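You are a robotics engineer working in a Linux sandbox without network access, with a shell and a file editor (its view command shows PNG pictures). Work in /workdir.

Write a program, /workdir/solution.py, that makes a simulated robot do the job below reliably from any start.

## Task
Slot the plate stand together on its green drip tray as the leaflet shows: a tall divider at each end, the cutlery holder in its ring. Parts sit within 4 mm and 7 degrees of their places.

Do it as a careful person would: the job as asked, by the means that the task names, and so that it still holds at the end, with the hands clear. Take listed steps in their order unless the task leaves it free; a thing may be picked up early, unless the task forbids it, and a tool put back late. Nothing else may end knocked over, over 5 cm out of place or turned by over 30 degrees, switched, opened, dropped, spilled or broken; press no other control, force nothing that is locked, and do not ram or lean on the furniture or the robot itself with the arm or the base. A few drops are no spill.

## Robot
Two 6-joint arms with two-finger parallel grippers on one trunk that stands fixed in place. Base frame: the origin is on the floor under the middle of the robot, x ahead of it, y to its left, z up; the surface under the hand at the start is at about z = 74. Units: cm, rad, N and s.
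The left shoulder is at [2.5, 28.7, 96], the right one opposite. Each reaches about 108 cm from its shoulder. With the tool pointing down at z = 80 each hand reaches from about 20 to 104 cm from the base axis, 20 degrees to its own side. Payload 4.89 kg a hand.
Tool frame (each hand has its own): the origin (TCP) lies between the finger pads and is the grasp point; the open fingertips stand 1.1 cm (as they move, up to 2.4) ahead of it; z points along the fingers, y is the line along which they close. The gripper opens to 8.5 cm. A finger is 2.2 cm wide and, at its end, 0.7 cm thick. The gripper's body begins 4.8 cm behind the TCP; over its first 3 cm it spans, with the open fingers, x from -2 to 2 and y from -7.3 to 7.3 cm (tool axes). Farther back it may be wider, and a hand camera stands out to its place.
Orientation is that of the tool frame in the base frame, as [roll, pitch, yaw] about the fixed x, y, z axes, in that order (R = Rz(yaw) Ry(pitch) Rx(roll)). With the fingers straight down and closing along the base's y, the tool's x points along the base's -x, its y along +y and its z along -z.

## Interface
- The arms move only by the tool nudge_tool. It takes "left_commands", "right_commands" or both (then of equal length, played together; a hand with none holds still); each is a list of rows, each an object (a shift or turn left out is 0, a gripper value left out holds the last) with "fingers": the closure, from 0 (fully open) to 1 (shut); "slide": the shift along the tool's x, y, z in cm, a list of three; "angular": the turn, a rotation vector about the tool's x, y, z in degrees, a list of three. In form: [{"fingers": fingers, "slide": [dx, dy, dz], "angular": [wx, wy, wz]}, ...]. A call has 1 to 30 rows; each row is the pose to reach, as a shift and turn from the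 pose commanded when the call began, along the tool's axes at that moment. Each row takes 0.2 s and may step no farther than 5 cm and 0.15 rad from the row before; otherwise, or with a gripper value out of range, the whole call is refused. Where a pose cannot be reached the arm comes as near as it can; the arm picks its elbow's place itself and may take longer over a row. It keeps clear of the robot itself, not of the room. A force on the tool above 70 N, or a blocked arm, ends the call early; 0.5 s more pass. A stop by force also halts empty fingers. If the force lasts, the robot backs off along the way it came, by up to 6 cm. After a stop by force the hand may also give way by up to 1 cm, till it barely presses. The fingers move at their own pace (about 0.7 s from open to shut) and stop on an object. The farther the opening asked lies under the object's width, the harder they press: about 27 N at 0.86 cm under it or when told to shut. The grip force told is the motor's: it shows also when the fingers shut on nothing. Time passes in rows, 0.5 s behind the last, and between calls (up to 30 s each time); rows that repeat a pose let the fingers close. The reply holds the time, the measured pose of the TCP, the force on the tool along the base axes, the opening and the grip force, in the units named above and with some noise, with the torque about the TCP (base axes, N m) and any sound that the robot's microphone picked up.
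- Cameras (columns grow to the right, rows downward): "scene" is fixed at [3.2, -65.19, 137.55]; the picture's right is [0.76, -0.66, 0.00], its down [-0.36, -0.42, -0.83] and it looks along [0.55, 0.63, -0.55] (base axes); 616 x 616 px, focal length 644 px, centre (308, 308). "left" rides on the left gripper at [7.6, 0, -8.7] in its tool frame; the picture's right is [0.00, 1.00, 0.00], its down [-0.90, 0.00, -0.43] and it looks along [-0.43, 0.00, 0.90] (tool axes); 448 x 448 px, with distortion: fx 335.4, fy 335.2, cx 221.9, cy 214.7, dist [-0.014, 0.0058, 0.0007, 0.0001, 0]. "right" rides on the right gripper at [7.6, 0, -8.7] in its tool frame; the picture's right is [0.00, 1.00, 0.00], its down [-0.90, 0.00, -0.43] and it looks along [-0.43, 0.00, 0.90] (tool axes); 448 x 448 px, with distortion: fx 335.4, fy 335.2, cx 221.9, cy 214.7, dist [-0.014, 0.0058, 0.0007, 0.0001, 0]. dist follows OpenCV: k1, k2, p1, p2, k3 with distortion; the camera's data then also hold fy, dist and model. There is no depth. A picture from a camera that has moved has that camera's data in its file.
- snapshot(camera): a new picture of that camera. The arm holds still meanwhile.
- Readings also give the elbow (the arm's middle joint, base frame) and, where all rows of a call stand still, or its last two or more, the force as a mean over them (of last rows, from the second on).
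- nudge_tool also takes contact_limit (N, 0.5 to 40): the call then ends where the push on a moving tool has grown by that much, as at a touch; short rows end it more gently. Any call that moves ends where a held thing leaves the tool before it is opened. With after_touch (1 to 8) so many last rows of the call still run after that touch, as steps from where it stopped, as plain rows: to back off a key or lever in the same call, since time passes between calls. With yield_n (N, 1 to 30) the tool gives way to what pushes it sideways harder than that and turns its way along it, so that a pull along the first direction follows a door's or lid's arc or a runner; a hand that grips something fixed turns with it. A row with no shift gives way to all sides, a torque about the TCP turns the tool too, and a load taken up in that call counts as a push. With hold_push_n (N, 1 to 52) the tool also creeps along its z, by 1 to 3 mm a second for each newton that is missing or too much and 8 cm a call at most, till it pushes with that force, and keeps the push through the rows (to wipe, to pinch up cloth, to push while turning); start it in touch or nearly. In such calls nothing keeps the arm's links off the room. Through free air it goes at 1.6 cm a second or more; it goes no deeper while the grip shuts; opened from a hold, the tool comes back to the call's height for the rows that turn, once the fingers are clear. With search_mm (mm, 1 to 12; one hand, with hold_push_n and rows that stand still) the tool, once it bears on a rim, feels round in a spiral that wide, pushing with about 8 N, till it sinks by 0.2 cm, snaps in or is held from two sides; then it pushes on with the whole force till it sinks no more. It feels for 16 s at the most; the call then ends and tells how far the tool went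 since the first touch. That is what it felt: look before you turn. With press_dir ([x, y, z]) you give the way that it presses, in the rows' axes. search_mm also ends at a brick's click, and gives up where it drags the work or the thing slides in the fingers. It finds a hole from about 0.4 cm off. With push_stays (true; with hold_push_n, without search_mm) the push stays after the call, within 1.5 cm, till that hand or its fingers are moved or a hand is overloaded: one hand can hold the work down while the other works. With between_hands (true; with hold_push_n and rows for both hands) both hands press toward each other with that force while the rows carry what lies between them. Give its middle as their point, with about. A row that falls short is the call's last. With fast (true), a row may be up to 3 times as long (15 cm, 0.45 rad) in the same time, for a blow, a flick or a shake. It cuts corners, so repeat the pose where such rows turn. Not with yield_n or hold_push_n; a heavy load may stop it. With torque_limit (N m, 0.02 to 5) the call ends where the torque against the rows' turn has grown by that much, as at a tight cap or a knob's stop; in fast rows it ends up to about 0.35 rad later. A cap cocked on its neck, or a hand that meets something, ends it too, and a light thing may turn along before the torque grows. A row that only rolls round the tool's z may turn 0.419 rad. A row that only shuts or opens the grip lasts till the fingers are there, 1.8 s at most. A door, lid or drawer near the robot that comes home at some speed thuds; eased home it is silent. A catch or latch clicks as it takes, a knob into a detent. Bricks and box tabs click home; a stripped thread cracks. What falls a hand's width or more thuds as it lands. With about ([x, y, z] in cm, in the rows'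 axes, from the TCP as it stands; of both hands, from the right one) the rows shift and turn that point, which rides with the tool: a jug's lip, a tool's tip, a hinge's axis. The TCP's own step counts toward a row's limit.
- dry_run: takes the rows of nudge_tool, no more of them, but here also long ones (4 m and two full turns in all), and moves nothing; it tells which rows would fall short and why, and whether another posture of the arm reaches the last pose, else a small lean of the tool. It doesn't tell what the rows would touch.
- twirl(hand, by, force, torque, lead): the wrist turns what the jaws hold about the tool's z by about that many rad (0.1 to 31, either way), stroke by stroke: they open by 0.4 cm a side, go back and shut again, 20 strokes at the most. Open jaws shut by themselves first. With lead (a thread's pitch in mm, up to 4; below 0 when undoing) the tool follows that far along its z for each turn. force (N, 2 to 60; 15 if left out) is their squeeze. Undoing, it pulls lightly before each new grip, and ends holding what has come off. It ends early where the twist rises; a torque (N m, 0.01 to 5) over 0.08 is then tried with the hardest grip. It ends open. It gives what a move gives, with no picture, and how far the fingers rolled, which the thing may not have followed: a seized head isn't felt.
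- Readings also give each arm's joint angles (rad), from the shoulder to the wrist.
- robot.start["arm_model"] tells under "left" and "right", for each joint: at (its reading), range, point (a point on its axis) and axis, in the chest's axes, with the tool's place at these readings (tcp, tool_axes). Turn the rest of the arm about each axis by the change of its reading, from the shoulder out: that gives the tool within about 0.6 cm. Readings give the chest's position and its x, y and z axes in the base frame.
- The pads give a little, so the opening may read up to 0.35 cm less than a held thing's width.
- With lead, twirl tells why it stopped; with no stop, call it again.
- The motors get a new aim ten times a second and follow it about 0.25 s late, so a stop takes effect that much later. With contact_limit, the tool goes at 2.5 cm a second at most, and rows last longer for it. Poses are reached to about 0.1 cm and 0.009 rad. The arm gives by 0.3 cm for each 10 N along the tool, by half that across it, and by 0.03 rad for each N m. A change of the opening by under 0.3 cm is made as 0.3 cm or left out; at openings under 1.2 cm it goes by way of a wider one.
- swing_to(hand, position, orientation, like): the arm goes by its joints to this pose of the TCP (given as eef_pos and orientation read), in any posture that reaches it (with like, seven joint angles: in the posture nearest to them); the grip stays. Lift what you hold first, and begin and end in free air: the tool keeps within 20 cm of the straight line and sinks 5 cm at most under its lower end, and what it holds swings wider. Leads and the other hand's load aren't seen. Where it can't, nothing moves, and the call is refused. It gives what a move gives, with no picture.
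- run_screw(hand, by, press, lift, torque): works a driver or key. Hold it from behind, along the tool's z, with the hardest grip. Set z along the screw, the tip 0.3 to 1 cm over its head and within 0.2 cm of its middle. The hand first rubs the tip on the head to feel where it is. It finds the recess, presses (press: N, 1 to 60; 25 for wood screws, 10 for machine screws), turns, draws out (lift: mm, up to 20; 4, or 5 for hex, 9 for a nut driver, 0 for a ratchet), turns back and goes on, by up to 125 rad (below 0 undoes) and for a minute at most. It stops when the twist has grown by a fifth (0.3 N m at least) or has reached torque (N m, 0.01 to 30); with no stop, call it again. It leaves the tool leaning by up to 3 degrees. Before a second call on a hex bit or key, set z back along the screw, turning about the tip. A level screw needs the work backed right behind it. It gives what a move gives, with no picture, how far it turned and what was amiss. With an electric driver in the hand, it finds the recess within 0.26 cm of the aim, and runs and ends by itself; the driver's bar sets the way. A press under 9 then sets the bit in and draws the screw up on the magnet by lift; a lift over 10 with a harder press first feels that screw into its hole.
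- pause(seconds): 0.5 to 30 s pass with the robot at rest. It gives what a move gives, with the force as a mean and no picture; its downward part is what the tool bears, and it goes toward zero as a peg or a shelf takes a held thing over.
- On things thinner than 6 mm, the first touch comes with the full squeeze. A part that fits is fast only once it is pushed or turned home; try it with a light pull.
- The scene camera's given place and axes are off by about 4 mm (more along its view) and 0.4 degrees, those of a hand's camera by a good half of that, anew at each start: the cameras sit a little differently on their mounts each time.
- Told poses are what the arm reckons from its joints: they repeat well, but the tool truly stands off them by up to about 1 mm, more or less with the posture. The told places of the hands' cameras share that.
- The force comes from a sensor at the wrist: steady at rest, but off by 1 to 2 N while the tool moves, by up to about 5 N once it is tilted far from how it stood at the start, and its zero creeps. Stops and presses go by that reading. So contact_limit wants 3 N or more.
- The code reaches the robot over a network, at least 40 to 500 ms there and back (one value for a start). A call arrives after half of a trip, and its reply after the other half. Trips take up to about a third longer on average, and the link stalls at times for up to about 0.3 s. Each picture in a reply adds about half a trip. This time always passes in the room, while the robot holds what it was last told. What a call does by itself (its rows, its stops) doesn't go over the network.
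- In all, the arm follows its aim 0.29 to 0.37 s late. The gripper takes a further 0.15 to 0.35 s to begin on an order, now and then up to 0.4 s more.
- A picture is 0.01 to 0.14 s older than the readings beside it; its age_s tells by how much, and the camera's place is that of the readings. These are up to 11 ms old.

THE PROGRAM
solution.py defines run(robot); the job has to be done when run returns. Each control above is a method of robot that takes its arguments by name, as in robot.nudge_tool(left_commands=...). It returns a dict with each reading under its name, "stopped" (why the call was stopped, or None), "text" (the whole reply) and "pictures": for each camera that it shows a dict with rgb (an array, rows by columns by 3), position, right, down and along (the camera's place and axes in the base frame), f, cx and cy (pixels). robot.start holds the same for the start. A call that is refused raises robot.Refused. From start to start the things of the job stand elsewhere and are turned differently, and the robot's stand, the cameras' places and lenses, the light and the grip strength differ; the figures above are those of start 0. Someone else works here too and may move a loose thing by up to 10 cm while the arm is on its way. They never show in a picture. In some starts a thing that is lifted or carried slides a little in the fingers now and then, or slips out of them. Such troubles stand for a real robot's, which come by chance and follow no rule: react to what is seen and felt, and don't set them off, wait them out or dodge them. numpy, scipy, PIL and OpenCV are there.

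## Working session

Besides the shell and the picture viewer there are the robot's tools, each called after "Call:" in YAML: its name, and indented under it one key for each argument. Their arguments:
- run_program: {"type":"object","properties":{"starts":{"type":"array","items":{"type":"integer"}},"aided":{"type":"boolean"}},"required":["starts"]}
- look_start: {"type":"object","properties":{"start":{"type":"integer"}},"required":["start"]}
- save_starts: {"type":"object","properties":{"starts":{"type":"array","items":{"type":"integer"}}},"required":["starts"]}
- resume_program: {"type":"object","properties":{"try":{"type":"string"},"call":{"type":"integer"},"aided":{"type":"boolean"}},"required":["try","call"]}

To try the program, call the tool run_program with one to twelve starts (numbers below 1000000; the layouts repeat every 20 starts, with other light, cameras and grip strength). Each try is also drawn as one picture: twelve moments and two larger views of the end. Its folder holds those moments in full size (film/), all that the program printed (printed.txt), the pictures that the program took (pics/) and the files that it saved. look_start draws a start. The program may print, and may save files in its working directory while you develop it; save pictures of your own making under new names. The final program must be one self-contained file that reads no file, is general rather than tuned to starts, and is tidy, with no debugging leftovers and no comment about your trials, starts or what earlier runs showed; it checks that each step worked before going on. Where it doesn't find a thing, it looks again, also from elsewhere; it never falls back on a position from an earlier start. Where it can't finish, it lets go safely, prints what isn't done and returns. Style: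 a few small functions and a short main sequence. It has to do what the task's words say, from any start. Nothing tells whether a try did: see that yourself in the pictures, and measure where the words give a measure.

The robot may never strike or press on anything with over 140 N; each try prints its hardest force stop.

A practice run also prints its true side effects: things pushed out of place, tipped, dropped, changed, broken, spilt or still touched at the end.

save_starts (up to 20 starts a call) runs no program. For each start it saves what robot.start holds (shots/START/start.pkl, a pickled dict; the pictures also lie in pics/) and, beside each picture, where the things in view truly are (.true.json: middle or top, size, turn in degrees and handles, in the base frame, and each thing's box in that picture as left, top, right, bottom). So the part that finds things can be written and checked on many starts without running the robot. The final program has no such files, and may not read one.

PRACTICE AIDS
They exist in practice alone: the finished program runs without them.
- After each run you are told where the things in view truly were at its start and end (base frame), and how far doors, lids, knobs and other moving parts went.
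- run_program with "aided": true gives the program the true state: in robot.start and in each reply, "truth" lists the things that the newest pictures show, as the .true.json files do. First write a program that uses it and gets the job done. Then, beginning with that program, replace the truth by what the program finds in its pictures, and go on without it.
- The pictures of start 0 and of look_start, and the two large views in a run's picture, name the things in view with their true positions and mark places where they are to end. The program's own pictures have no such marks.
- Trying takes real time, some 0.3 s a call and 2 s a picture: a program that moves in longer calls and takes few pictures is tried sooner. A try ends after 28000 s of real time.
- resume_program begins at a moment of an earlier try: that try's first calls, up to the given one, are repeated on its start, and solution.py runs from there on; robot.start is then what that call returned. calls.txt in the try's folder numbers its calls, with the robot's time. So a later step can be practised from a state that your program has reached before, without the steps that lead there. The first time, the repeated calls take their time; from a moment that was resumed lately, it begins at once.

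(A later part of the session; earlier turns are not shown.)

Call:
run_program:
  starts: [0,1,2,3,4,5,6,7]
  aided: true

```text
start 0: the program ran to its end; ended at 249 s after 127 calls; force stops 0; side effects: none; picture: runs/007_start0/film.png
truly, at the start (base frame, cm): slotted rail middle [50.3, -7.0, 77.4], turned -90.0 degrees; slotted rail middle [45.8, -7.0, 77.4], turned -90.0 degrees; low divider middle [61.8, 29.0, 78.9], turned -90.0 degrees; low divider middle [61.8, 26.0, 78.9], turned -90.0 degrees; low divider middle [61.8, 23.0, 78.9], turned -90.0 degrees; low divider middle [61.8, 20.0, 78.9], turned -90.0 degrees; low divider middle [61.8, 17.0, 78.9], turned -90.0 degrees; low divider middle [61.8, 14.0, 78.9], turned -90.0 degrees; tall divider middle [65.8, -29.5, 80.9], turned -90.0 degrees; tall divider middle [65.8, -34.0, 80.9], turned -90.0 degrees; cutlery holder middle [44.5, -34.9, 79.9], turned -4.0 degrees; plate stand board middle [59.8, -7.0, 75.9], turned -90.0 degrees; drip tray middle [63.8, -7.0, 76.1], turned -90.0 degrees; plate stand leaflet middle [95.9, 13.6, 87.3], turned -96.0 degrees
truly, at the end (base frame, cm): slotted rail middle [68.4, -3.4, 77.8], turned -90.0 degrees; slotted rail middle [59.3, -3.4, 77.8], turned -90.0 degrees; low divider middle [63.9, 4.1, 80.1], turned -90.0 degrees; low divider middle [63.9, 1.1, 80.1], turned -90.0 degrees; low divider middle [63.8, -1.8, 80.1], turned -90.0 degrees; low divider middle [63.9, -4.8, 80.1], turned -90.0 degrees; low divider middle [63.8, -7.8, 80.1], turned -90.0 degrees; low divider middle [63.8, -10.9, 80.1], turned -90.0 degrees; tall divider middle [63.9, 7.1, 82.1], turned -90.0 degrees; tall divider middle [63.8, -13.9,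 82.1], turned -90.0 degrees; cutlery holder middle [63.8, -20.3, 80.3], turned -4.0 degrees; drip tray middle [63.9, -7.0, 76.1], turned -90.0 degrees; plate stand board middle [59.8, -7.0, 75.9], turned -90.0 degrees
.8] gap 0.81 t 188.8
    lowered low divider [63.8, 1.2, 85.0] rel [ 0.   0.  -3.1] yaw -90.0 tilt 0 [81.3, 88.8] gap 0.81 t 190.5
left go [63.8  1.  81.8] at [63.75  1.04 83.17] f [ 0.1 -0.2  0.7] gap 0.81 26.9 stopped in row 12 (left hand): the force on the tool changed by as muc t 195.2 []
    in low divider [63.9, 1.0, 80.1] rel [ 0.1 -0.  -3.1] yaw -90.0 tilt 0 [76.4, 83.9] gap 0.81 t 195.2
    end low divider [63.9, 1.0, 80.1] rel [  0.1  -0.1 -16.1] yaw -90.0 tilt 0 [76.4, 83.9] gap 1.61 t 198.9
== low5
    pre low divider [61.8, 29.0, 78.9] rel [ -0.  -0. -13.] yaw -90.0 tilt 0 [75.2, 82.7] gap 1.61 t 201.6
    grip low divider [61.8, 29.0, 78.9] rel [ 0.   0.  -4.6] yaw -90.0 tilt 0 [75.2, 82.7] gap 0.81 t 206.1
    lifted low divider [61.7, 29.0, 92.9] rel [-0.  -0.  -4.6] yaw -90.0 tilt 0 [89.1, 96.7] gap 0.81 t 207.9
    carried low divider [63.7, 4.1, 93.0] rel [-0.   0.  -4.6] yaw -90.0 tilt 0 [89.2, 96.7] gap 0.81 t 210.4
    lowered low divider [63.8, 4.1, 85.0] rel [-0.   0.  -4.6] yaw -90.0 tilt 0 [81.2, 88.7] gap 0.81 t 212.0
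left go [63.8  4.1 83.3] at [63.86  4.07 86.03] f [-0.4 -0.2  0.7] gap 0.81 26.5 stopped in row 10 (left hand): the force on the tool changed by as muc t 216.2 []
    in low divider [63.9, 4.1, 81.4] rel [ 0.   0.  -4.6] yaw -90.0 tilt 0 [77.7, 85.2] gap 0.81 t 216.2
    end low divider [63.9, 4.1, 80.1] rel [  0.2  -0.1 -17.5] yaw -90.0 tilt 0 [76.4, 83.9] gap 1.61 t 219.5
    cup cutlery holder [44.5, -34.9, 79.9] rel [ -3.2  -0.8 -24.3] yaw -4.0 tilt 0 [75.2, 84.7] gap 1.61 t 224.7
== cup
    pre cutlery holder [44.5, -34.9, 79.9] rel [ -0.1   0.1 -12.1] yaw -4.0 tilt 0 [75.2, 84.7] gap 8.51 t 229.0
    grip cutlery holder [44.5, -34.9, 80.0] rel [-0.   0.  -4.1] yaw -4.0 tilt 0 [75.2, 84.7] gap 5.8 t 234.4
    lifted cutlery holder [44.5, -34.9, 86.0] rel [ 0.   0.  -4.1] yaw -4.0 tilt 0 [81.2, 90.7] gap 5.8 t 236.0
    carried cutlery holder [63.8, -20.3, 86.0] rel [ 0.  -0.  -4.1] yaw -4.0 tilt 0 [81.2, 90.7] gap 5.8 t 238.4
    lowered cutlery holder [63.8, -20.3, 86.0] rel [ 0.   0.  -4.1] yaw -4.0 tilt 0 [81.2, 90.7] gap 5.8 t 240.0
right go [ 63.8 -20.3  83.8] at [ 63.82 -20.3   84.45] f [0.  0.3 0.9] gap 5.8 26.8 stopped in row 13 (right hand): the force on the tool changed by as mu t 244.9 []
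    in cutlery holder [63.8, -20.3, 80.4] rel [-0.  0. -4.] yaw -4.0 tilt 0 [75.6, 85.1] gap 5.8 t 244.9
    end cutlery holder [63.8, -20.3, 80.3] rel [ 0.   0.  -9.7] yaw -4.0 tilt 0 [75.6, 85.1] gap 7.52 t 248.3

start 1: the program ran to its end; ended at 221 s after 123 calls; force stops 0; side effects: none; picture: runs/007_start1/film.png
truly, at the start (base frame, cm): slotted rail middle [60.3, 3.0, 77.4], turned -90.0 degrees; slotted rail middle [55.8, 3.0, 77.4], turned -90.0 degrees; low divider middle [71.8, 39.0, 78.9], turned -90.0 degrees; low divider middle [71.8, 36.0, 78.9], turned -90.0 degrees; low divider middle [71.8, 33.0, 78.9], turned -90.0 degrees; low divider middle [71.8, 30.0, 78.9], turned -90.0 degrees; low divider middle [71.8, 27.0, 78.9], turned -90.0 degrees; low divider middle [71.8, 24.0, 78.9], turned -90.0 degrees; tall divider middle [75.8, -19.5, 80.9], turned -90.0 degrees; tall divider middle [75.8, -24.0, 80.9], turned -90.0 degrees; cutlery holder middle [63.1, -19.7, 79.9], turned 84.0 degrees; plate stand board middle [69.8, 3.0, 75.9], turned -90.0 degrees; drip tray middle [73.8, 3.0, 76.1], turned -90.0 degrees
truly, at the end (base frame, cm): slotted rail middle [78.3, 6.6, 77.8], turned -90.0 degrees; slotted rail middle [69.3, 6.6, 77.8], turned -90.0 degrees; low divider middle [73.8, 14.1, 80.1], turned -90.0 degrees; low divider middle [73.8, 11.1, 80.1], turned -90.0 degrees; low divider middle [73.8, 8.1, 80.1], turned -90.0 degrees; low divider middle [73.8, 5.2, 80.1], turned -90.0 degrees; low divider middle [73.8, 2.1, 80.1], turned -90.0 degrees; low divider middle [72.1, 23.0, 78.2], turned -90.0 degrees; tall divider middle [73.8, 17.1, 82.1], turned -90.0 degrees; tall divider middle [73.8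, -3.8, 82.1], turned -90.0 degrees; cutlery holder middle [73.9, -10.2, 80.3], turned 84.0 degrees; drip tray middle [73.8, 3.0, 76.1], turned -90.0 degrees; plate stand board middle [69.8, 3.0, 75.9], turned -90.0 degrees
t 166.2
    lowered low divider [73.8, 11.1, 84.9] rel [ 0.   0.  -3.2] yaw -90.0 tilt 0 [81.1, 88.7] gap 0.81 t 167.7
left go [73.8 11.1 81.8] at [73.79 11.1  83.56] f [0.3 0.2 0.3] gap 0.81 31.4 stopped in row 12 (left hand): the force on the tool changed by as muc t 171.8 []
    in low divider [73.8, 11.1, 80.1] rel [ 0.   0.  -3.5] yaw -90.0 tilt 0 [76.4, 83.9] gap 0.81 t 171.8
    end low divider [73.8, 11.1, 80.1] rel [  0.  -0. -16.] yaw -90.0 tilt 0 [76.4, 83.9] gap 1.61 t 175.0
== low5
    pre low divider [71.8, 39.0, 78.9] rel [  0.   -0.1 -13.1] yaw -90.0 tilt 0 [75.2, 82.7] gap 1.61 t 177.5
    grip low divider [71.8, 39.0, 78.9] rel [ 0.  -0.  -4.7] yaw -90.0 tilt 0 [75.2, 82.7] gap 0.81 t 181.9
    lifted low divider [71.8, 39.0, 93.0] rel [ 0.  -0.1 -4.6] yaw -90.0 tilt 0 [89.2, 96.7] gap 0.81 t 183.6
    carried low divider [73.8, 14.1, 92.9] rel [ 0.  -0.  -4.7] yaw -90.0 tilt 0 [89.2, 96.7] gap 0.81 t 186.0
    lowered low divider [73.8, 14.1, 84.9] rel [-0.  -0.  -4.7] yaw -90.0 tilt 0 [81.2, 88.7] gap 0.81 t 187.5
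left go [73.8 14.1 83.3] at [73.81 14.1  86.12] f [-0.2  0.1  0.3] gap 0.81 30.7 stopped in row 10 (left hand): the force on the tool changed by as muc t 191.2 []
    in low divider [73.8, 14.1, 81.5] rel [-0.   0.  -4.6] yaw -90.0 tilt 0 [77.7, 85.2] gap 0.81 t 191.2
    end low divider [73.8, 14.1, 80.1] rel [  0.   -0.  -17.5] yaw -90.0 tilt 0 [76.4, 83.9] gap 1.61 t 195.0
    cup cutlery holder [63.1, -19.7, 79.9] rel [  5.3   4.4 -24.3] yaw 84.0 tilt 0 [75.2, 84.7] gap 1.61 t 199.8
== cup
    pre cutlery holder [63.1, -19.7, 79.9] rel [ -0.1   0.1 -12.1] yaw 84.0 tilt 0 [75.2, 84.7] gap 8.53 t 203.7
    grip cutlery holder [63.2, -19.7, 80.0] rel [ 0.   0.  -4.1] yaw 84.0 tilt 0 [75.2, 84.7] gap 5.77 t 208.7
    lifted cutlery holder [63.2, -19.7, 85.9] rel [ 0.1  0.  -4.2] yaw 84.0 tilt 0 [81.2, 90.7] gap 5.77 t 210.0
    carried cutlery holder [73.8, -10.2, 86.0] rel [-0.   0.  -4.2] yaw 84.0 tilt 0 [81.2, 90.7] gap 5.77 t 211.7
    lowered cutlery holder [73.8, -10.3, 86.0] rel [-0.  -0.1 -4.2] yaw 84.0 tilt 0 [81.2, 90.8] gap 5.77 t 213.0
right go [ 73.8 -10.3  83.8] at [ 73.86 -10.24  84.52] f [0.6 0.4 0.8] gap 5.77 30.6 stopped in row 13 (right hand): the force on the tool changed by as mu t 217.7 []
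    in cutlery holder [73.9, -10.2, 80.3] rel [ 0.   0.  -4.2] yaw 84.0 tilt 0 [75.6, 85.1] gap 5.77 t 217.7
    end cutlery holder [73.9, -10.2, 80.3] rel [ 0.2  0.1 -9.8] yaw 84.0 tilt 0 [75.6, 85.1] gap 7.49 t 220.5

start 2: the program ran to its end; ended at 232 s after 127 calls; force stops 3, the hardest at 139 N; side effects: none; picture: runs/007_start2/film.png
truly, at the start (base frame, cm): slotted rail middle [65.3, -17.0, 77.4], turned -90.0 degrees; slotted rail middle [60.8, -17.0, 77.4], turned -90.0 degrees; low divider middle [76.8, 19.0, 78.9], turned -90.0 degrees; low divider middle [76.8, 16.0, 78.9], turned -90.0 degrees; low divider middle [76.8, 13.0, 78.9], turned -90.0 degrees; low divider middle [76.8, 10.0, 78.9], turned -90.0 degrees; low divider middle [76.8, 7.0, 78.9], turned -90.0 degrees; low divider middle [76.8, 4.0, 78.9], turned -90.0 degrees; tall divider middle [80.8, -39.5, 80.9], turned -90.0 degrees; tall divider middle [80.8, -44.0, 80.9], turned -90.0 degrees; cutlery holder middle [62.6, -40.5, 79.9], turned -41.0 degrees; plate stand board middle [74.8, -17.0, 75.9], turned -90.0 degrees; drip tray middle [78.8, -17.0, 76.1], turned -90.0 degrees
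truly, at the end (base frame, cm): slotted rail middle [81.0, -6.5, 77.8], turned -87.0 degrees; slotted rail middle [72.0, -7.1, 77.8], turned -87.0 degrees; low divider middle [76.2, 28.5, 78.9], turned -90.0 degrees; low divider middle [76.3, 25.5, 78.9], turned -90.0 degrees; low divider middle [76.3, 22.5, 78.9], turned -90.0 degrees; low divider middle [78.9, -5.8, 84.5], turned -90.0 degrees; low divider middle [76.3, 16.7, 79.0], turned -90.0 degrees; low divider middle [77.3, -3.0, 80.4], turned 137.0 degrees; tall divider middle [77.9, 11.2, 78.8], turned -90.0 degrees; tall divider middle [77.2, -17.5, 82.5], turned -87.0 degrees; cutlery holder middle [71.5, -30.4, 78.1], turned -90.0 degrees; drip tray middle [78.5, -7.6, 76.1], turned -90.0 degrees; plate stand board middle [74.5, -7.4, 75.9], turned -90.0 degrees
] at [ 79.61 -12.73  83.91] f [ 1.  -0.3  0.6] gap 0.0 15.6 stopped in row 5 (left hand): the force on the tool changed by as much t 187.9 ['stops so far: 3, the hardest at 139 N']
    in low divider [77.2, -3.0, 80.4] rel [-2.4  9.7 -3.5] yaw 145.0 tilt 90 [80.0, 80.8] gap 0.0 t 187.9
    end low divider [77.3, -3.0, 80.4] rel [ -1.4   5.9 -15.8] yaw 141.0 tilt 90 [80.0, 80.8] gap 1.6 t 190.9
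== low5
    pre low divider [76.3, 19.5, 78.9] rel [ -0.4   0.5 -13.1] yaw -90.0 tilt 0 [75.2, 82.7] gap 1.6 t 193.6
   MOVED
    grip low divider [76.3, 19.5, 78.9] rel [ 0.  -0.  -4.7] yaw -90.0 tilt 0 [75.2, 82.7] gap 0.8 t 197.5
    lifted low divider [76.3, 19.5, 92.9] rel [ 0.1 -0.  -4.7] yaw -90.0 tilt 0 [89.2, 96.7] gap 0.8 t 199.2
    carried low divider [78.8, -5.9, 93.0] rel [ 0.   0.  -4.6] yaw -90.0 tilt 0 [89.2, 96.7] gap 0.8 t 201.5
    lowered low divider [78.7, -5.9, 84.9] rel [ 0.  -0.  -4.7] yaw -90.0 tilt 0 [81.2, 88.7] gap 0.8 t 202.9
left go [78.9 -5.9 83.3] at [78.81 -5.86 89.17] f [ 0.  -0.7  0.1] gap 0.8 19.6 stopped in row 3 (left hand): the force on the tool changed by as much t 205.3 ['stops so far: 3, the hardest at 139 N']
    in low divider [78.9, -5.8, 84.5] rel [ 0.1  0.1 -4.7] yaw -90.0 tilt 0 [80.8, 88.3] gap 0.8 t 205.3
    end low divider [77.3, -3.0, 80.4] rel [ -1.5   2.9 -17.1] yaw 143.0 tilt 90 [80.0, 80.8] gap 1.6 t 208.0
    cup cutlery holder [62.5, -31.2, 79.9] rel [ -0.1  12.7 -24.3] yaw -41.0 tilt 0 [75.2, 84.7] gap 1.63 t 212.9
== cup
    pre cutlery holder [62.5, -31.2, 79.9] rel [  0.    0.  -12.1] yaw -41.0 tilt 0 [75.2, 84.7] gap 8.51 t 216.7
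    grip cutlery holder [62.4, -31.2, 79.9] rel [-0.   0.  -4.2] yaw -40.0 tilt 0 [75.2, 84.7] gap 5.76 t 221.4
    lifted cutlery holder [62.4, -31.2, 85.9] rel [ 0.   0.  -4.2] yaw -40.0 tilt 0 [81.2, 90.7] gap 5.76 t 222.8
    carried cutlery holder [78.8, -30.3, 85.9] rel [ 0.   0.1 -4.1] yaw -40.0 tilt 0 [81.2, 90.7] gap 5.76 t 224.7
    lowered cutlery holder [78.8, -30.3, 85.9] rel [ 0.   0.1 -4.1] yaw -40.0 tilt 0 [81.2, 90.7] gap 5.76 t 225.9
right go [ 78.8 -30.3  83.8] at [ 78.74 -30.38  86.64] f [-0.2  0.2  0.6] gap 5.76 19.9 stopped in row 9 (right hand): the force on the tool changed by as muc t 229.5 ['stops so far: 3, the hardest at 139 N']
    in cutlery holder [78.8, -30.3, 82.5] rel [ 0.1  0.1 -4.1] yaw -40.0 tilt 0 [77.8, 87.3] gap 5.76 t 229.5
    end cutlery holder [71.5, -30.4, 78.1] rel [ -7.3  -0.1 -12. ] yaw -90.0 tilt 90 [74.0, 82.2] gap 7.52 t 232.3

start 3: the program ran to its end; ended at 215 s after 123 calls; force stops 0; side effects: none; picture: runs/007_start3/film.png
truly, at the start (base frame, cm): slotted rail middle [55.3, -7.0, 77.4], turned -90.0 degrees; slotted rail middle [50.8, -7.0, 77.4], turned -90.0 degrees; low divider middle [66.8, 29.0, 78.9], turned -90.0 degrees; low divider middle [66.8, 26.0, 78.9], turned -90.0 degrees; low divider middle [66.8, 23.0, 78.9], turned -90.0 degrees; low divider middle [66.8, 20.0, 78.9], turned -90.0 degrees; low divider middle [66.8, 17.0, 78.9], turned -90.0 degrees; low divider middle [66.8, 14.0, 78.9], turned -90.0 degrees; tall divider middle [70.8, -29.5, 80.9], turned -90.0 degrees; tall divider middle [70.8, -34.0, 80.9], turned -90.0 degrees; cutlery holder middle [50.2, -36.7, 79.9], turned 149.0 degrees; plate stand leaflet middle [100.8, 16.1, 87.3], turned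 -104.0 degrees; plate stand board middle [64.8, -7.0, 75.9], turned -90.0 degrees; drip tray middle [68.8, -7.0, 76.1], turned -90.0 degrees
truly, at the end (base frame, cm): slotted rail middle [73.3, -3.4, 77.8], turned -90.0 degrees; slotted rail middle [64.3, -3.4, 77.8], turned -90.0 degrees; low divider middle [68.8, 4.1, 80.1], turned -90.0 degrees; low divider middle [68.8, 1.1, 80.1], turned -90.0 degrees; low divider middle [68.8, -1.9, 80.1], turned -90.0 degrees; low divider middle [68.9, -4.9, 80.1], turned -90.0 degrees; low divider middle [68.8, -7.9, 80.1], turned -90.0 degrees; low divider middle [68.8, -10.9, 80.1], turned -90.0 degrees; tall divider middle [68.9, 7.1, 82.1], turned -90.0 degrees; tall divider middle [68.8, -13.9, 82.1], turned -90.0 degrees; cutlery holder middle [58.5, -29.4, 79.9], turned 145.0 degrees; drip tray middle [68.8, -7.0, 76.1], turned -90.0 degrees; plate stand board middle [64.8, -7.0, 75.9], turned -90.0 degrees
7] gap 1.6 t 162.7
    grip low divider [66.8, 25.9, 79.0] rel [-0.  -0.1 -3.1] yaw -90.0 tilt 0 [75.2, 82.7] gap 0.8 t 166.8
    lifted low divider [66.8, 25.9, 92.9] rel [-0.  -0.  -3.2] yaw -90.0 tilt 0 [89.2, 96.7] gap 0.8 t 168.7
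    carried low divider [68.7, 1.0, 93.0] rel [-0.  -0.  -3.1] yaw -90.0 tilt 0 [89.3, 96.8] gap 0.8 t 170.9
    lowered low divider [68.7, 1.0, 84.9] rel [-0.1 -0.  -3.2] yaw -90.0 tilt 0 [81.2, 88.7] gap 0.8 t 172.4
left go [68.9  1.2 81.8] at [68.88  1.16 83.29] f [-0.2  0.   0.1] gap 0.8 24.0 stopped in row 12 (left hand): the force on the tool changed by as muc t 176.7 []
    in low divider [68.8, 1.1, 80.1] rel [-0.1 -0.1 -3.2] yaw -90.0 tilt 0 [76.4, 83.9] gap 0.8 t 176.7
    end low divider [68.8, 1.1, 80.1] rel [ -0.  -0. -16.] yaw -90.0 tilt 0 [76.4, 83.9] gap 1.6 t 179.8
== low5
    pre low divider [66.8, 29.0, 78.9] rel [ -0.   -0.1 -13.1] yaw -90.0 tilt 0 [75.2, 82.7] gap 1.6 t 182.2
    grip low divider [66.8, 29.0, 78.9] rel [-0.  -0.  -4.7] yaw -90.0 tilt 0 [75.2, 82.7] gap 0.8 t 186.2
    lifted low divider [66.8, 29.0, 92.9] rel [-0.  -0.  -4.6] yaw -90.0 tilt 0 [89.2, 96.7] gap 0.8 t 187.8
    carried low divider [68.8, 4.0, 93.0] rel [-0.  -0.1 -4.6] yaw -90.0 tilt 0 [89.2, 96.7] gap 0.8 t 190.2
    lowered low divider [68.8, 4.0, 84.9] rel [ 0.  -0.1 -4.6] yaw -90.0 tilt 0 [81.2, 88.7] gap 0.8 t 191.7
left go [68.8  4.2 83.3] at [68.86  4.16 86.1 ] f [-0.2 -0.2  0.4] gap 0.8 24.0 stopped in row 9 (left hand): the force on the tool changed by as much t 195.4 []
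    in low divider [68.8, 4.1, 81.5] rel [-0.1 -0.1 -4.6] yaw -90.0 tilt 0 [77.7, 85.2] gap 0.8 t 195.4
    end low divider [68.8, 4.1, 80.1] rel [  0.   -0.1 -17.5] yaw -90.0 tilt 0 [76.4, 83.9] gap 1.6 t 198.3
    cup cutlery holder [50.2, -36.7, 79.9] rel [ -2.5  -2.6 -24.2] yaw 149.0 tilt 0 [75.2, 84.7] gap 1.64 t 202.8
== cup
    pre cutlery holder [50.2, -36.7, 79.9] rel [ -0.    0.1 -12.1] yaw 149.0 tilt 0 [75.2, 84.7] gap 8.52 t 206.8
    grip cutlery holder [50.3, -36.7, 80.0] rel [ 0.   0.1 -4.1] yaw 149.0 tilt 0 [75.2, 84.7] gap 5.72 t 211.5
    lifted cutlery holder [50.2, -36.7, 86.0] rel [ 0.   0.1 -4. ] yaw 149.0 tilt 0 [81.2, 90.7] gap 5.72 t 212.7
right go [ 68.8 -20.3  90.1] at [ 65.01 -23.75  90.06] f [ 0.3 -0.6  0.2] gap 0.68 1.7 stopped in row 6 (right hand): the held thing left the tool; the comma t 214.7 []
    SLIP-carry cutlery holder [58.5, -29.4, 79.9] rel [ -6.5  -5.6 -10.2] yaw 145.0 tilt 0 [75.2, 84.7] gap 0.68 t 214.7

start 4: the program ran to its end; ended at 212 s after 127 calls; force stops 0; side effects: none; picture: runs/007_start4/film.png
truly, at the start (base frame, cm): slotted rail middle [50.3, -12.0, 77.4], turned -90.0 degrees; slotted rail middle [45.8, -12.0, 77.4], turned -90.0 degrees; low divider middle [61.8, 24.0, 78.9], turned -90.0 degrees; low divider middle [61.8, 21.0, 78.9], turned -90.0 degrees; low divider middle [61.8, 18.0, 78.9], turned -90.0 degrees; low divider middle [61.8, 15.0, 78.9], turned -90.0 degrees; low divider middle [61.8, 12.0, 78.9], turned -90.0 degrees; low divider middle [61.8, 9.0, 78.9], turned -90.0 degrees; tall divider middle [65.8, -34.5, 80.9], turned -90.0 degrees; tall divider middle [65.8, -39.0, 80.9], turned -90.0 degrees; cutlery holder middle [53.7, -46.7, 79.9], turned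 -126.0 degrees; drip tray middle [63.8, -12.0, 76.1], turned -90.0 degrees; plate stand board middle [59.8, -12.0, 75.9], turned -90.0 degrees
truly, at the end (base frame, cm): slotted rail middle [68.3, -8.3, 77.8], turned -90.0 degrees; slotted rail middle [59.3, -8.4, 77.8], turned -90.0 degrees; low divider middle [63.8, -0.9, 80.1], turned -90.0 degrees; low divider middle [63.9, -3.9, 80.1], turned -90.0 degrees; low divider middle [63.8, -6.8, 80.1], turned -90.0 degrees; low divider middle [63.9, -9.8, 80.1], turned -90.0 degrees; low divider middle [63.8, -12.9, 80.1], turned -90.0 degrees; low divider middle [63.8, -15.9, 80.1], turned -90.0 degrees; tall divider middle [63.9, 2.1, 82.1], turned -90.0 degrees; tall divider middle [63.9, -18.8, 82.1], turned -90.0 degrees; cutlery holder middle [63.8, -25.3, 80.3], turned -126.0 degrees; drip tray middle [63.8, -12.0, 76.1], turned -90.0 degrees; plate stand board middle [59.8, -12.0, 75.9], turned -90.0 degrees
 low divider [63.8, -3.9, 84.9] rel [ 0.1  0.  -3.2] yaw -90.0 tilt 0 [81.2, 88.7] gap 0.79 t 163.4
left go [63.8 -3.9 81.8] at [63.74 -3.91 83.33] f [0.1 0.4 0.8] gap 0.79 32.6 stopped in row 12 (left hand): the force on the tool changed by as muc t 167.5 []
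    in low divider [63.9, -3.9, 80.1] rel [ 0.2  0.  -3.2] yaw -90.0 tilt 0 [76.4, 83.9] gap 0.79 t 167.5
    end low divider [63.9, -3.9, 80.1] rel [  0.1  -0.1 -16. ] yaw -90.0 tilt 0 [76.4, 83.9] gap 1.61 t 170.4
== low5
    pre low divider [61.8, 24.0, 78.9] rel [  0.1  -0.  -13. ] yaw -90.0 tilt 0 [75.2, 82.7] gap 1.61 t 172.8
    grip low divider [61.8, 24.0, 78.9] rel [ 0.1 -0.  -4.6] yaw -90.0 tilt 0 [75.2, 82.7] gap 0.79 t 176.5
    lifted low divider [61.8, 24.1, 93.0] rel [ 0.1 -0.  -4.5] yaw -90.0 tilt 0 [89.3, 96.8] gap 0.79 t 178.1
    carried low divider [63.9, -0.9, 93.0] rel [ 0.1 -0.  -4.5] yaw -90.0 tilt 0 [89.2, 96.7] gap 0.79 t 180.2
    lowered low divider [63.8, -0.9, 85.0] rel [ 0.  -0.1 -4.5] yaw -90.0 tilt 0 [81.3, 88.8] gap 0.79 t 181.6
left go [63.8 -0.9 83.3] at [63.77 -0.88 86.07] f [-0.6  0.6  0.4] gap 0.79 32.7 stopped in row 10 (left hand): the force on the tool changed by as muc t 185.2 []
    in low divider [63.8, -0.9, 81.5] rel [ 0.  -0.  -4.6] yaw -90.0 tilt 0 [77.8, 85.3] gap 0.79 t 185.2
    end low divider [63.8, -0.9, 80.1] rel [  0.   -0.  -17.6] yaw -90.0 tilt 0 [76.4, 83.9] gap 1.61 t 188.3
    cup cutlery holder [53.7, -46.7, 79.9] rel [  6.1  -7.7 -24.2] yaw -126.0 tilt 0 [75.2, 84.7] gap 1.61 t 192.9
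== cup
    pre cutlery holder [53.7, -46.7, 79.9] rel [  0.    0.1 -12. ] yaw -126.0 tilt 0 [75.2, 84.7] gap 8.51 t 196.5
    grip cutlery holder [53.7, -46.7, 80.0] rel [ 0.   0.1 -4.1] yaw -126.0 tilt 0 [75.2, 84.7] gap 5.72 t 201.0
    lifted cutlery holder [53.7, -46.7, 86.0] rel [ 0.   0.1 -4. ] yaw -126.0 tilt 0 [81.2, 90.7] gap 5.72 t 202.2
    carried cutlery holder [63.7, -25.2, 85.9] rel [-0.   0.1 -4.1] yaw -126.0 tilt 0 [81.1, 90.7] gap 5.72 t 204.3
    lowered cutlery holder [63.7, -25.2, 85.9] rel [ 0.   0.1 -4.1] yaw -126.0 tilt 0 [81.1, 90.7] gap 5.72 t 205.5
right go [ 63.9 -25.4  83.8] at [ 63.84 -25.38  84.44] f [1.1 0.2 1.5] gap 5.72 32.9 stopped in row 13 (right hand): the force on the tool changed by as mu t 209.8 []
    in cutlery holder [63.8, -25.3, 80.4] rel [-0.   0.1 -4. ] yaw -126.0 tilt 0 [75.6, 85.1] gap 5.72 t 209.8
    end cutlery holder [63.8, -25.3, 80.3] rel [ 0.1 -0.  -9.8] yaw -126.0 tilt 0 [75.6, 85.1] gap 7.52 t 212.4

start 5: the program ran to its end; ended at 209 s after 127 calls; force stops 0; side effects: none; picture: runs/007_start5/film.png
truly, at the start (base frame, cm): slotted rail middle [55.3, -7.0, 77.4], turned -90.0 degrees; slotted rail middle [50.8, -7.0, 77.4], turned -90.0 degrees; low divider middle [66.8, 29.0, 78.9], turned -90.0 degrees; low divider middle [66.8, 26.0, 78.9], turned -90.0 degrees; low divider middle [66.8, 23.0, 78.9], turned -90.0 degrees; low divider middle [66.8, 20.0, 78.9], turned -90.0 degrees; low divider middle [66.8, 17.0, 78.9], turned -90.0 degrees; low divider middle [66.8, 14.0, 78.9], turned -90.0 degrees; tall divider middle [70.8, -29.5, 80.9], turned -90.0 degrees; tall divider middle [70.8, -34.0, 80.9], turned -90.0 degrees; cutlery holder middle [51.9, -38.0,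 79.9], turned -170.0 degrees; drip tray middle [68.8, -7.0, 76.1], turned -90.0 degrees; plate stand board middle [64.8, -7.0, 75.9], turned -90.0 degrees
truly, at the end (base frame, cm): slotted rail middle [73.3, -3.4, 77.8], turned -90.0 degrees; slotted rail middle [64.3, -3.4, 77.8], turned -90.0 degrees; low divider middle [68.8, 4.1, 80.1], turned -90.0 degrees; low divider middle [68.8, 1.2, 80.1], turned -90.0 degrees; low divider middle [68.8, -1.9, 80.1], turned -90.0 degrees; low divider middle [68.8, -4.9, 80.1], turned -90.0 degrees; low divider middle [68.9, -7.9, 80.1], turned -90.0 degrees; low divider middle [68.8, -10.8, 80.1], turned -90.0 degrees; tall divider middle [68.8, 7.1, 82.1], turned -90.0 degrees; tall divider middle [68.9, -13.8, 82.1], turned -90.0 degrees; cutlery holder middle [68.7, -20.3, 80.3], turned -170.0 degrees; drip tray middle [68.8, -7.0, 76.1], turned -90.0 degrees; plate stand board middle [64.8, -7.0, 75.9], turned -90.0 degrees
159.3
    lowered low divider [68.9, 1.2, 85.0] rel [ 0.2  0.1 -3.1] yaw -90.0 tilt 0 [81.2, 88.7] gap 0.8 t 160.6
left go [68.7  1.  81.8] at [68.67  1.04 83.29] f [ 0.4 -0.4  1.2] gap 0.8 33.7 stopped in row 12 (left hand): the force on the tool changed by as muc t 164.7 []
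    in low divider [68.8, 1.1, 80.1] rel [ 0.1  0.1 -3.2] yaw -90.0 tilt 0 [76.4, 83.9] gap 0.8 t 164.7
    end low divider [68.8, 1.1, 80.1] rel [  0.1  -0.  -16.1] yaw -90.0 tilt 0 [76.4, 83.9] gap 1.6 t 167.6
== low5
    pre low divider [66.8, 29.0, 78.9] rel [  0.2  -0.  -13. ] yaw -90.0 tilt 0 [75.2, 82.7] gap 1.6 t 170.1
    grip low divider [66.8, 29.1, 78.9] rel [ 0.1  0.1 -4.6] yaw -90.0 tilt 0 [75.2, 82.7] gap 0.8 t 173.9
    lifted low divider [66.8, 29.1, 93.0] rel [ 0.2  0.1 -4.6] yaw -90.0 tilt 0 [89.2, 96.7] gap 0.8 t 175.5
    carried low divider [68.8, 4.1, 93.0] rel [ 0.1  0.  -4.5] yaw -90.0 tilt 0 [89.2, 96.7] gap 0.8 t 177.6
    lowered low divider [68.9, 4.1, 85.0] rel [ 0.2  0.  -4.6] yaw -90.0 tilt 0 [81.3, 88.8] gap 0.8 t 179.0
left go [68.7  4.1 83.3] at [68.71  4.06 86.17] f [-0.5 -0.8  0.2] gap 0.8 33.7 stopped in row 9 (left hand): the force on the tool changed by as much t 182.4 []
    in low divider [68.8, 4.1, 81.6] rel [ 0.1  0.  -4.6] yaw -90.0 tilt 0 [77.9, 85.4] gap 0.8 t 182.4
    end low divider [68.8, 4.1, 80.1] rel [  0.1  -0.1 -17.5] yaw -90.0 tilt 0 [76.4, 83.9] gap 1.6 t 185.6
    cup cutlery holder [51.9, -38.0, 79.9] rel [ -0.7  -4.  -24.3] yaw -170.0 tilt 0 [75.2, 84.7] gap 1.6 t 189.9
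== cup
    pre cutlery holder [51.9, -38.0, 79.9] rel [  0.1   0.1 -12.1] yaw -170.0 tilt 0 [75.2, 84.7] gap 8.52 t 193.4
    grip cutlery holder [51.7, -38.0, 80.0] rel [-0.1  0.  -4.1] yaw -170.0 tilt 0 [75.2, 84.7] gap 5.72 t 197.9
    lifted cutlery holder [51.7, -38.0, 85.9] rel [-0.1  0.  -4.2] yaw -170.0 tilt 0 [81.2, 90.7] gap 5.72 t 199.1
    carried cutlery holder [68.7, -20.3, 85.9] rel [-0.   0.  -4.1] yaw -170.0 tilt 0 [81.1, 90.6] gap 5.72 t 201.2
    lowered cutlery holder [68.7, -20.3, 85.9] rel [-0.   0.1 -4.1] yaw -170.0 tilt 0 [81.1, 90.7] gap 5.72 t 202.4
right go [ 68.9 -20.3  83.8] at [ 68.76 -20.37  84.45] f [0.3 0.2 1. ] gap 5.72 33.8 stopped in row 13 (right hand): the force on the tool changed by as mu t 206.7 []
    in cutlery holder [68.7, -20.3, 80.4] rel [-0.1  0.1 -4. ] yaw -170.0 tilt 0 [75.6, 85.1] gap 5.72 t 206.7
    end cutlery holder [68.7, -20.3, 80.3] rel [-0.1  0.  -9.8] yaw -170.0 tilt 0 [75.6, 85.1] gap 7.52 t 209.2

start 6: the program ran to its end; ended at 264 s after 127 calls; force stops 0; side effects: none; picture: runs/007_start6/film.png
truly, at the start (base frame, cm): slotted rail middle [45.3, 3.0, 77.4], turned -90.0 degrees; slotted rail middle [40.8, 3.0, 77.4], turned -90.0 degrees; low divider middle [56.8, 39.0, 78.9], turned -90.0 degrees; low divider middle [56.8, 36.0, 78.9], turned -90.0 degrees; low divider middle [56.8, 33.0, 78.9], turned -90.0 degrees; low divider middle [56.8, 30.0, 78.9], turned -90.0 degrees; low divider middle [56.8, 27.0, 78.9], turned -90.0 degrees; low divider middle [56.8, 24.0, 78.9], turned -90.0 degrees; tall divider middle [60.8, -19.5, 80.9], turned -90.0 degrees; tall divider middle [60.8, -24.0, 80.9], turned -90.0 degrees; cutlery holder middle [42.1, -27.7, 79.9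], turned 38.0 degrees; plate stand leaflet middle [89.4, 21.6, 87.3], turned -78.0 degrees; drip tray middle [58.8, 3.0, 76.1], turned -90.0 degrees; plate stand board middle [54.8, 3.0, 75.9], turned -90.0 degrees
truly, at the end (base frame, cm): slotted rail middle [63.3, 6.6, 77.8], turned -90.0 degrees; slotted rail middle [54.3, 6.6, 77.8], turned -90.0 degrees; low divider middle [58.8, 14.1, 80.1], turned -90.0 degrees; low divider middle [58.8, 11.1, 80.1], turned -90.0 degrees; low divider middle [58.8, 8.1, 80.1], turned -90.0 degrees; low divider middle [58.8, 5.1, 80.1], turned -90.0 degrees; low divider middle [58.8, 2.1, 80.1], turned -90.0 degrees; low divider middle [58.8, -0.9, 80.1], turned -90.0 degrees; tall divider middle [58.8, 17.1, 82.1], turned -90.0 degrees; tall divider middle [58.8, -3.9, 82.1], turned -90.0 degrees; cutlery holder middle [58.8, -10.3, 80.3], turned 38.0 degrees; drip tray middle [58.8, 3.0, 76.1], turned -90.0 degrees; plate stand board middle [54.8, 3.0, 75.9], turned -90.0 degrees; plate stand leaflet middle [89.4, 21.6, 87.3], turned -78.0 degrees
01.8
    lowered low divider [58.8, 11.2, 84.9] rel [ 0.   0.  -3.2] yaw -90.0 tilt 0 [81.1, 88.6] gap 0.79 t 203.5
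left go [58.8 11.  81.8] at [58.79 11.05 83.34] f [ 0.3 -0.4  0.8] gap 0.79 42.3 stopped in row 12 (left hand): the force on the tool changed by as muc t 208.4 []
    in low divider [58.8, 11.1, 80.1] rel [ 0.   0.  -3.2] yaw -90.0 tilt 0 [76.4, 83.9] gap 0.79 t 208.4
    end low divider [58.8, 11.1, 80.1] rel [  0.    0.  -16.1] yaw -90.0 tilt 0 [76.4, 83.9] gap 1.56 t 212.2
== low5
    pre low divider [56.8, 39.0, 78.9] rel [  0.   -0.  -13.1] yaw -90.0 tilt 0 [75.2, 82.7] gap 1.56 t 215.0
    grip low divider [56.8, 39.0, 78.9] rel [ 0.1  0.  -4.7] yaw -90.0 tilt 0 [75.2, 82.7] gap 0.79 t 219.9
    lifted low divider [56.9, 39.0, 93.0] rel [ 0.1  0.  -4.7] yaw -90.0 tilt 0 [89.2, 96.7] gap 0.79 t 221.9
    carried low divider [58.9, 14.1, 92.9] rel [ 0.1  0.  -4.7] yaw -90.0 tilt 0 [89.1, 96.6] gap 0.79 t 224.4
    lowered low divider [58.9, 14.1, 84.8] rel [ 0.1  0.  -4.7] yaw -90.0 tilt 0 [81.1, 88.6] gap 0.79 t 226.1
left go [58.7 14.1 83.3] at [58.72 14.06 86.09] f [-0.1  0.1  0.1] gap 0.79 42.5 stopped in row 9 (left hand): the force on the tool changed by as much t 230.4 []
    in low divider [58.8, 14.1, 81.4] rel [ 0.1  0.  -4.7] yaw -90.0 tilt 0 [77.7, 85.2] gap 0.79 t 230.4
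    end low divider [58.8, 14.1, 80.1] rel [  0.    0.  -17.5] yaw -90.0 tilt 0 [76.4, 83.9] gap 1.61 t 233.9
    cup cutlery holder [42.1, -27.7, 79.9] rel [ -0.5  -3.6 -24.3] yaw 38.0 tilt 0 [75.2, 84.7] gap 1.61 t 239.2
== cup
    pre cutlery holder [42.1, -27.7, 79.9] rel [  0.1   0.1 -12. ] yaw 38.0 tilt 0 [75.2, 84.7] gap 8.51 t 243.7
    grip cutlery holder [42.1, -27.7, 80.0] rel [ 0.  0. -4.] yaw 38.0 tilt 0 [75.2, 84.7] gap 5.76 t 249.4
    lifted cutlery holder [42.1, -27.7, 85.9] rel [ 0.   0.  -4.1] yaw 38.0 tilt 0 [81.1, 90.7] gap 5.76 t 251.0
    carried cutlery holder [58.7, -10.2, 86.1] rel [ 0.   0.1 -4. ] yaw 38.0 tilt 0 [81.3, 90.8] gap 5.76 t 253.6
    lowered cutlery holder [58.7, -10.2, 86.1] rel [ 0.   0.1 -4. ] yaw 38.0 tilt 0 [81.3, 90.8] gap 5.76 t 255.1
right go [ 58.9 -10.4  83.8] at [ 58.83 -10.32  84.42] f [0.  0.8 0.6] gap 5.76 42.3 stopped in row 13 (right hand): the force on the tool changed by as mu t 260.3 []
    in cutlery holder [58.8, -10.3, 80.3] rel [-0.   0.  -4.1] yaw 38.0 tilt 0 [75.6, 85.1] gap 5.76 t 260.3
    end cutlery holder [58.8, -10.3, 80.3] rel [ 0.   0.  -9.8] yaw 38.0 tilt 0 [75.6, 85.1] gap 7.57 t 263.7

start 7: the program ran to its end; ended at 250 s after 132 calls; force stops 0; side effects: none; picture: runs/007_start7/film.png
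truly, at the start (base frame, cm): slotted rail middle [55.3, -17.0, 77.4], turned -90.0 degrees; slotted rail middle [50.8, -17.0, 77.4], turned -90.0 degrees; low divider middle [66.8, 19.0, 78.9], turned -90.0 degrees; low divider middle [66.8, 16.0, 78.9], turned -90.0 degrees; low divider middle [66.8, 13.0, 78.9], turned -90.0 degrees; low divider middle [66.8, 10.0, 78.9], turned -90.0 degrees; low divider middle [66.8, 7.0, 78.9], turned -90.0 degrees; low divider middle [66.8, 4.0, 78.9], turned -90.0 degrees; tall divider middle [70.8, -39.5, 80.9], turned -90.0 degrees; tall divider middle [70.8, -44.0, 80.9], turned -90.0 degrees; cutlery holder middle [52.9, -44.9, 79.9], turned -14.0 degrees; plate stand board middle [64.8, -17.0, 75.9], turned -90.0 degrees; drip tray middle [68.8, -17.0, 76.1], turned -90.0 degrees
truly, at the end (base frame, cm): slotted rail middle [73.3, -13.4, 77.8], turned -90.0 degrees; slotted rail middle [64.3, -13.4, 77.8], turned -90.0 degrees; low divider middle [68.8, -5.9, 80.1], turned -90.0 degrees; low divider middle [68.9, -8.9, 80.1], turned -90.0 degrees; low divider middle [68.8, -11.9, 80.1], turned -90.0 degrees; low divider middle [68.8, -14.9, 80.1], turned -90.0 degrees; low divider middle [68.8, -17.9, 80.1], turned -90.0 degrees; low divider middle [68.8, -20.9, 80.1], turned -90.0 degrees; tall divider middle [68.8, -2.9, 82.1], turned -90.0 degrees; tall divider middle [68.8, -23.9, 82.1], turned -90.0 degrees; cutlery holder middle [68.9, -30.3, 80.3], turned -13.0 degrees; drip tray middle [68.8, -17.0, 76.1], turned -90.0 degrees; plate stand board middle [64.8, -17.0, 75.9], turned -90.0 degrees
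pre low divider [66.8, 19.0, 78.9] rel [  0.1  -0.  -13.2] yaw -90.0 tilt 0 [75.2, 82.7] gap 1.6 t 198.2
    grip low divider [66.8, 19.1, 78.9] rel [ 0.1  0.  -4.8] yaw -90.0 tilt 1 [75.2, 82.7] gap 0.79 t 202.4
left go [66.8 19.  97.6] at [66.73 18.99 95.18] f [-0.6 -0.4  1. ] gap 0.0 16.5 stopped in row 4 (left hand): the held thing left the tool; the comman t 203.9 []
    SLIP-lift low divider [66.9, 19.0, 78.9] rel [  0.2   0.  -16.3] yaw -91.0 tilt 0 [75.2, 82.7] gap 0.0 t 203.9
    pre low divider [66.9, 19.0, 78.9] rel [  0.2   0.  -13.1] yaw -91.0 tilt 0 [75.2, 82.7] gap 1.68 t 205.6
    grip low divider [66.9, 19.0, 78.9] rel [ 0.   0.  -4.7] yaw -90.0 tilt 0 [75.2, 82.7] gap 0.79 t 209.8
    lifted low divider [66.9, 19.0, 92.9] rel [ 0.   0.  -4.7] yaw -90.0 tilt 0 [89.2, 96.7] gap 0.79 t 211.6
    carried low divider [68.8, -5.8, 92.9] rel [-0.  -0.  -4.6] yaw -90.0 tilt 0 [89.2, 96.7] gap 0.79 t 214.8
    lowered low divider [68.8, -5.9, 84.9] rel [ 0.   0.  -4.7] yaw -90.0 tilt 0 [81.2, 88.7] gap 0.79 t 217.2
left go [68.8 -5.9 83.3] at [68.78 -5.92 85.99] f [-0.2 -0.3  1.4] gap 0.79 20.7 stopped in row 10 (left hand): the force on the tool changed by as muc t 221.1 []
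    in low divider [68.8, -5.9, 81.4] rel [ 0.   0.  -4.6] yaw -90.0 tilt 0 [77.6, 85.1] gap 0.79 t 221.1
    end low divider [68.8, -5.9, 80.1] rel [ -0.   -0.1 -17.5] yaw -90.0 tilt 0 [76.4, 83.9] gap 1.6 t 224.2
    cup cutlery holder [52.9, -44.9, 79.9] rel [  0.2  -0.9 -24.3] yaw -14.0 tilt 0 [75.2, 84.7] gap 1.63 t 228.8
== cup
    pre cutlery holder [52.9, -44.9, 79.9] rel [ -0.    0.  -12.1] yaw -14.0 tilt 0 [75.2, 84.7] gap 8.52 t 232.8
    grip cutlery holder [52.9, -44.9, 80.0] rel [-0.   0.  -4.1] yaw -14.0 tilt 0 [75.2, 84.7] gap 5.71 t 237.9
    lifted cutlery holder [52.9, -44.9, 85.9] rel [-0.   0.  -4.1] yaw -14.0 tilt 0 [81.1, 90.7] gap 5.71 t 239.2
    carried cutlery holder [68.7, -30.2, 85.9] rel [-0.   0.1 -4.1] yaw -14.0 tilt 0 [81.1, 90.6] gap 5.71 t 241.3
    lowered cutlery holder [68.7, -30.3, 85.9] rel [-0.   0.1 -4.2] yaw -14.0 tilt 0 [81.1, 90.6] gap 5.71 t 242.6
right go [ 68.9 -30.3  83.8] at [ 68.9  -30.34  84.48] f [-0.4  0.3  0.2] gap 5.71 21.1 stopped in row 13 (right hand): the force on the tool changed by as mu t 247.2 []
    in cutlery holder [68.9, -30.3, 80.3] rel [ 0.   0.  -4.2] yaw -13.0 tilt 0 [75.6, 85.1] gap 5.71 t 247.2
    end cutlery holder [68.9, -30.3, 80.3] rel [ 0.1 -0.  -9.8] yaw -13.0 tilt 0 [75.6, 85.1] gap 7.56 t 250.1
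```

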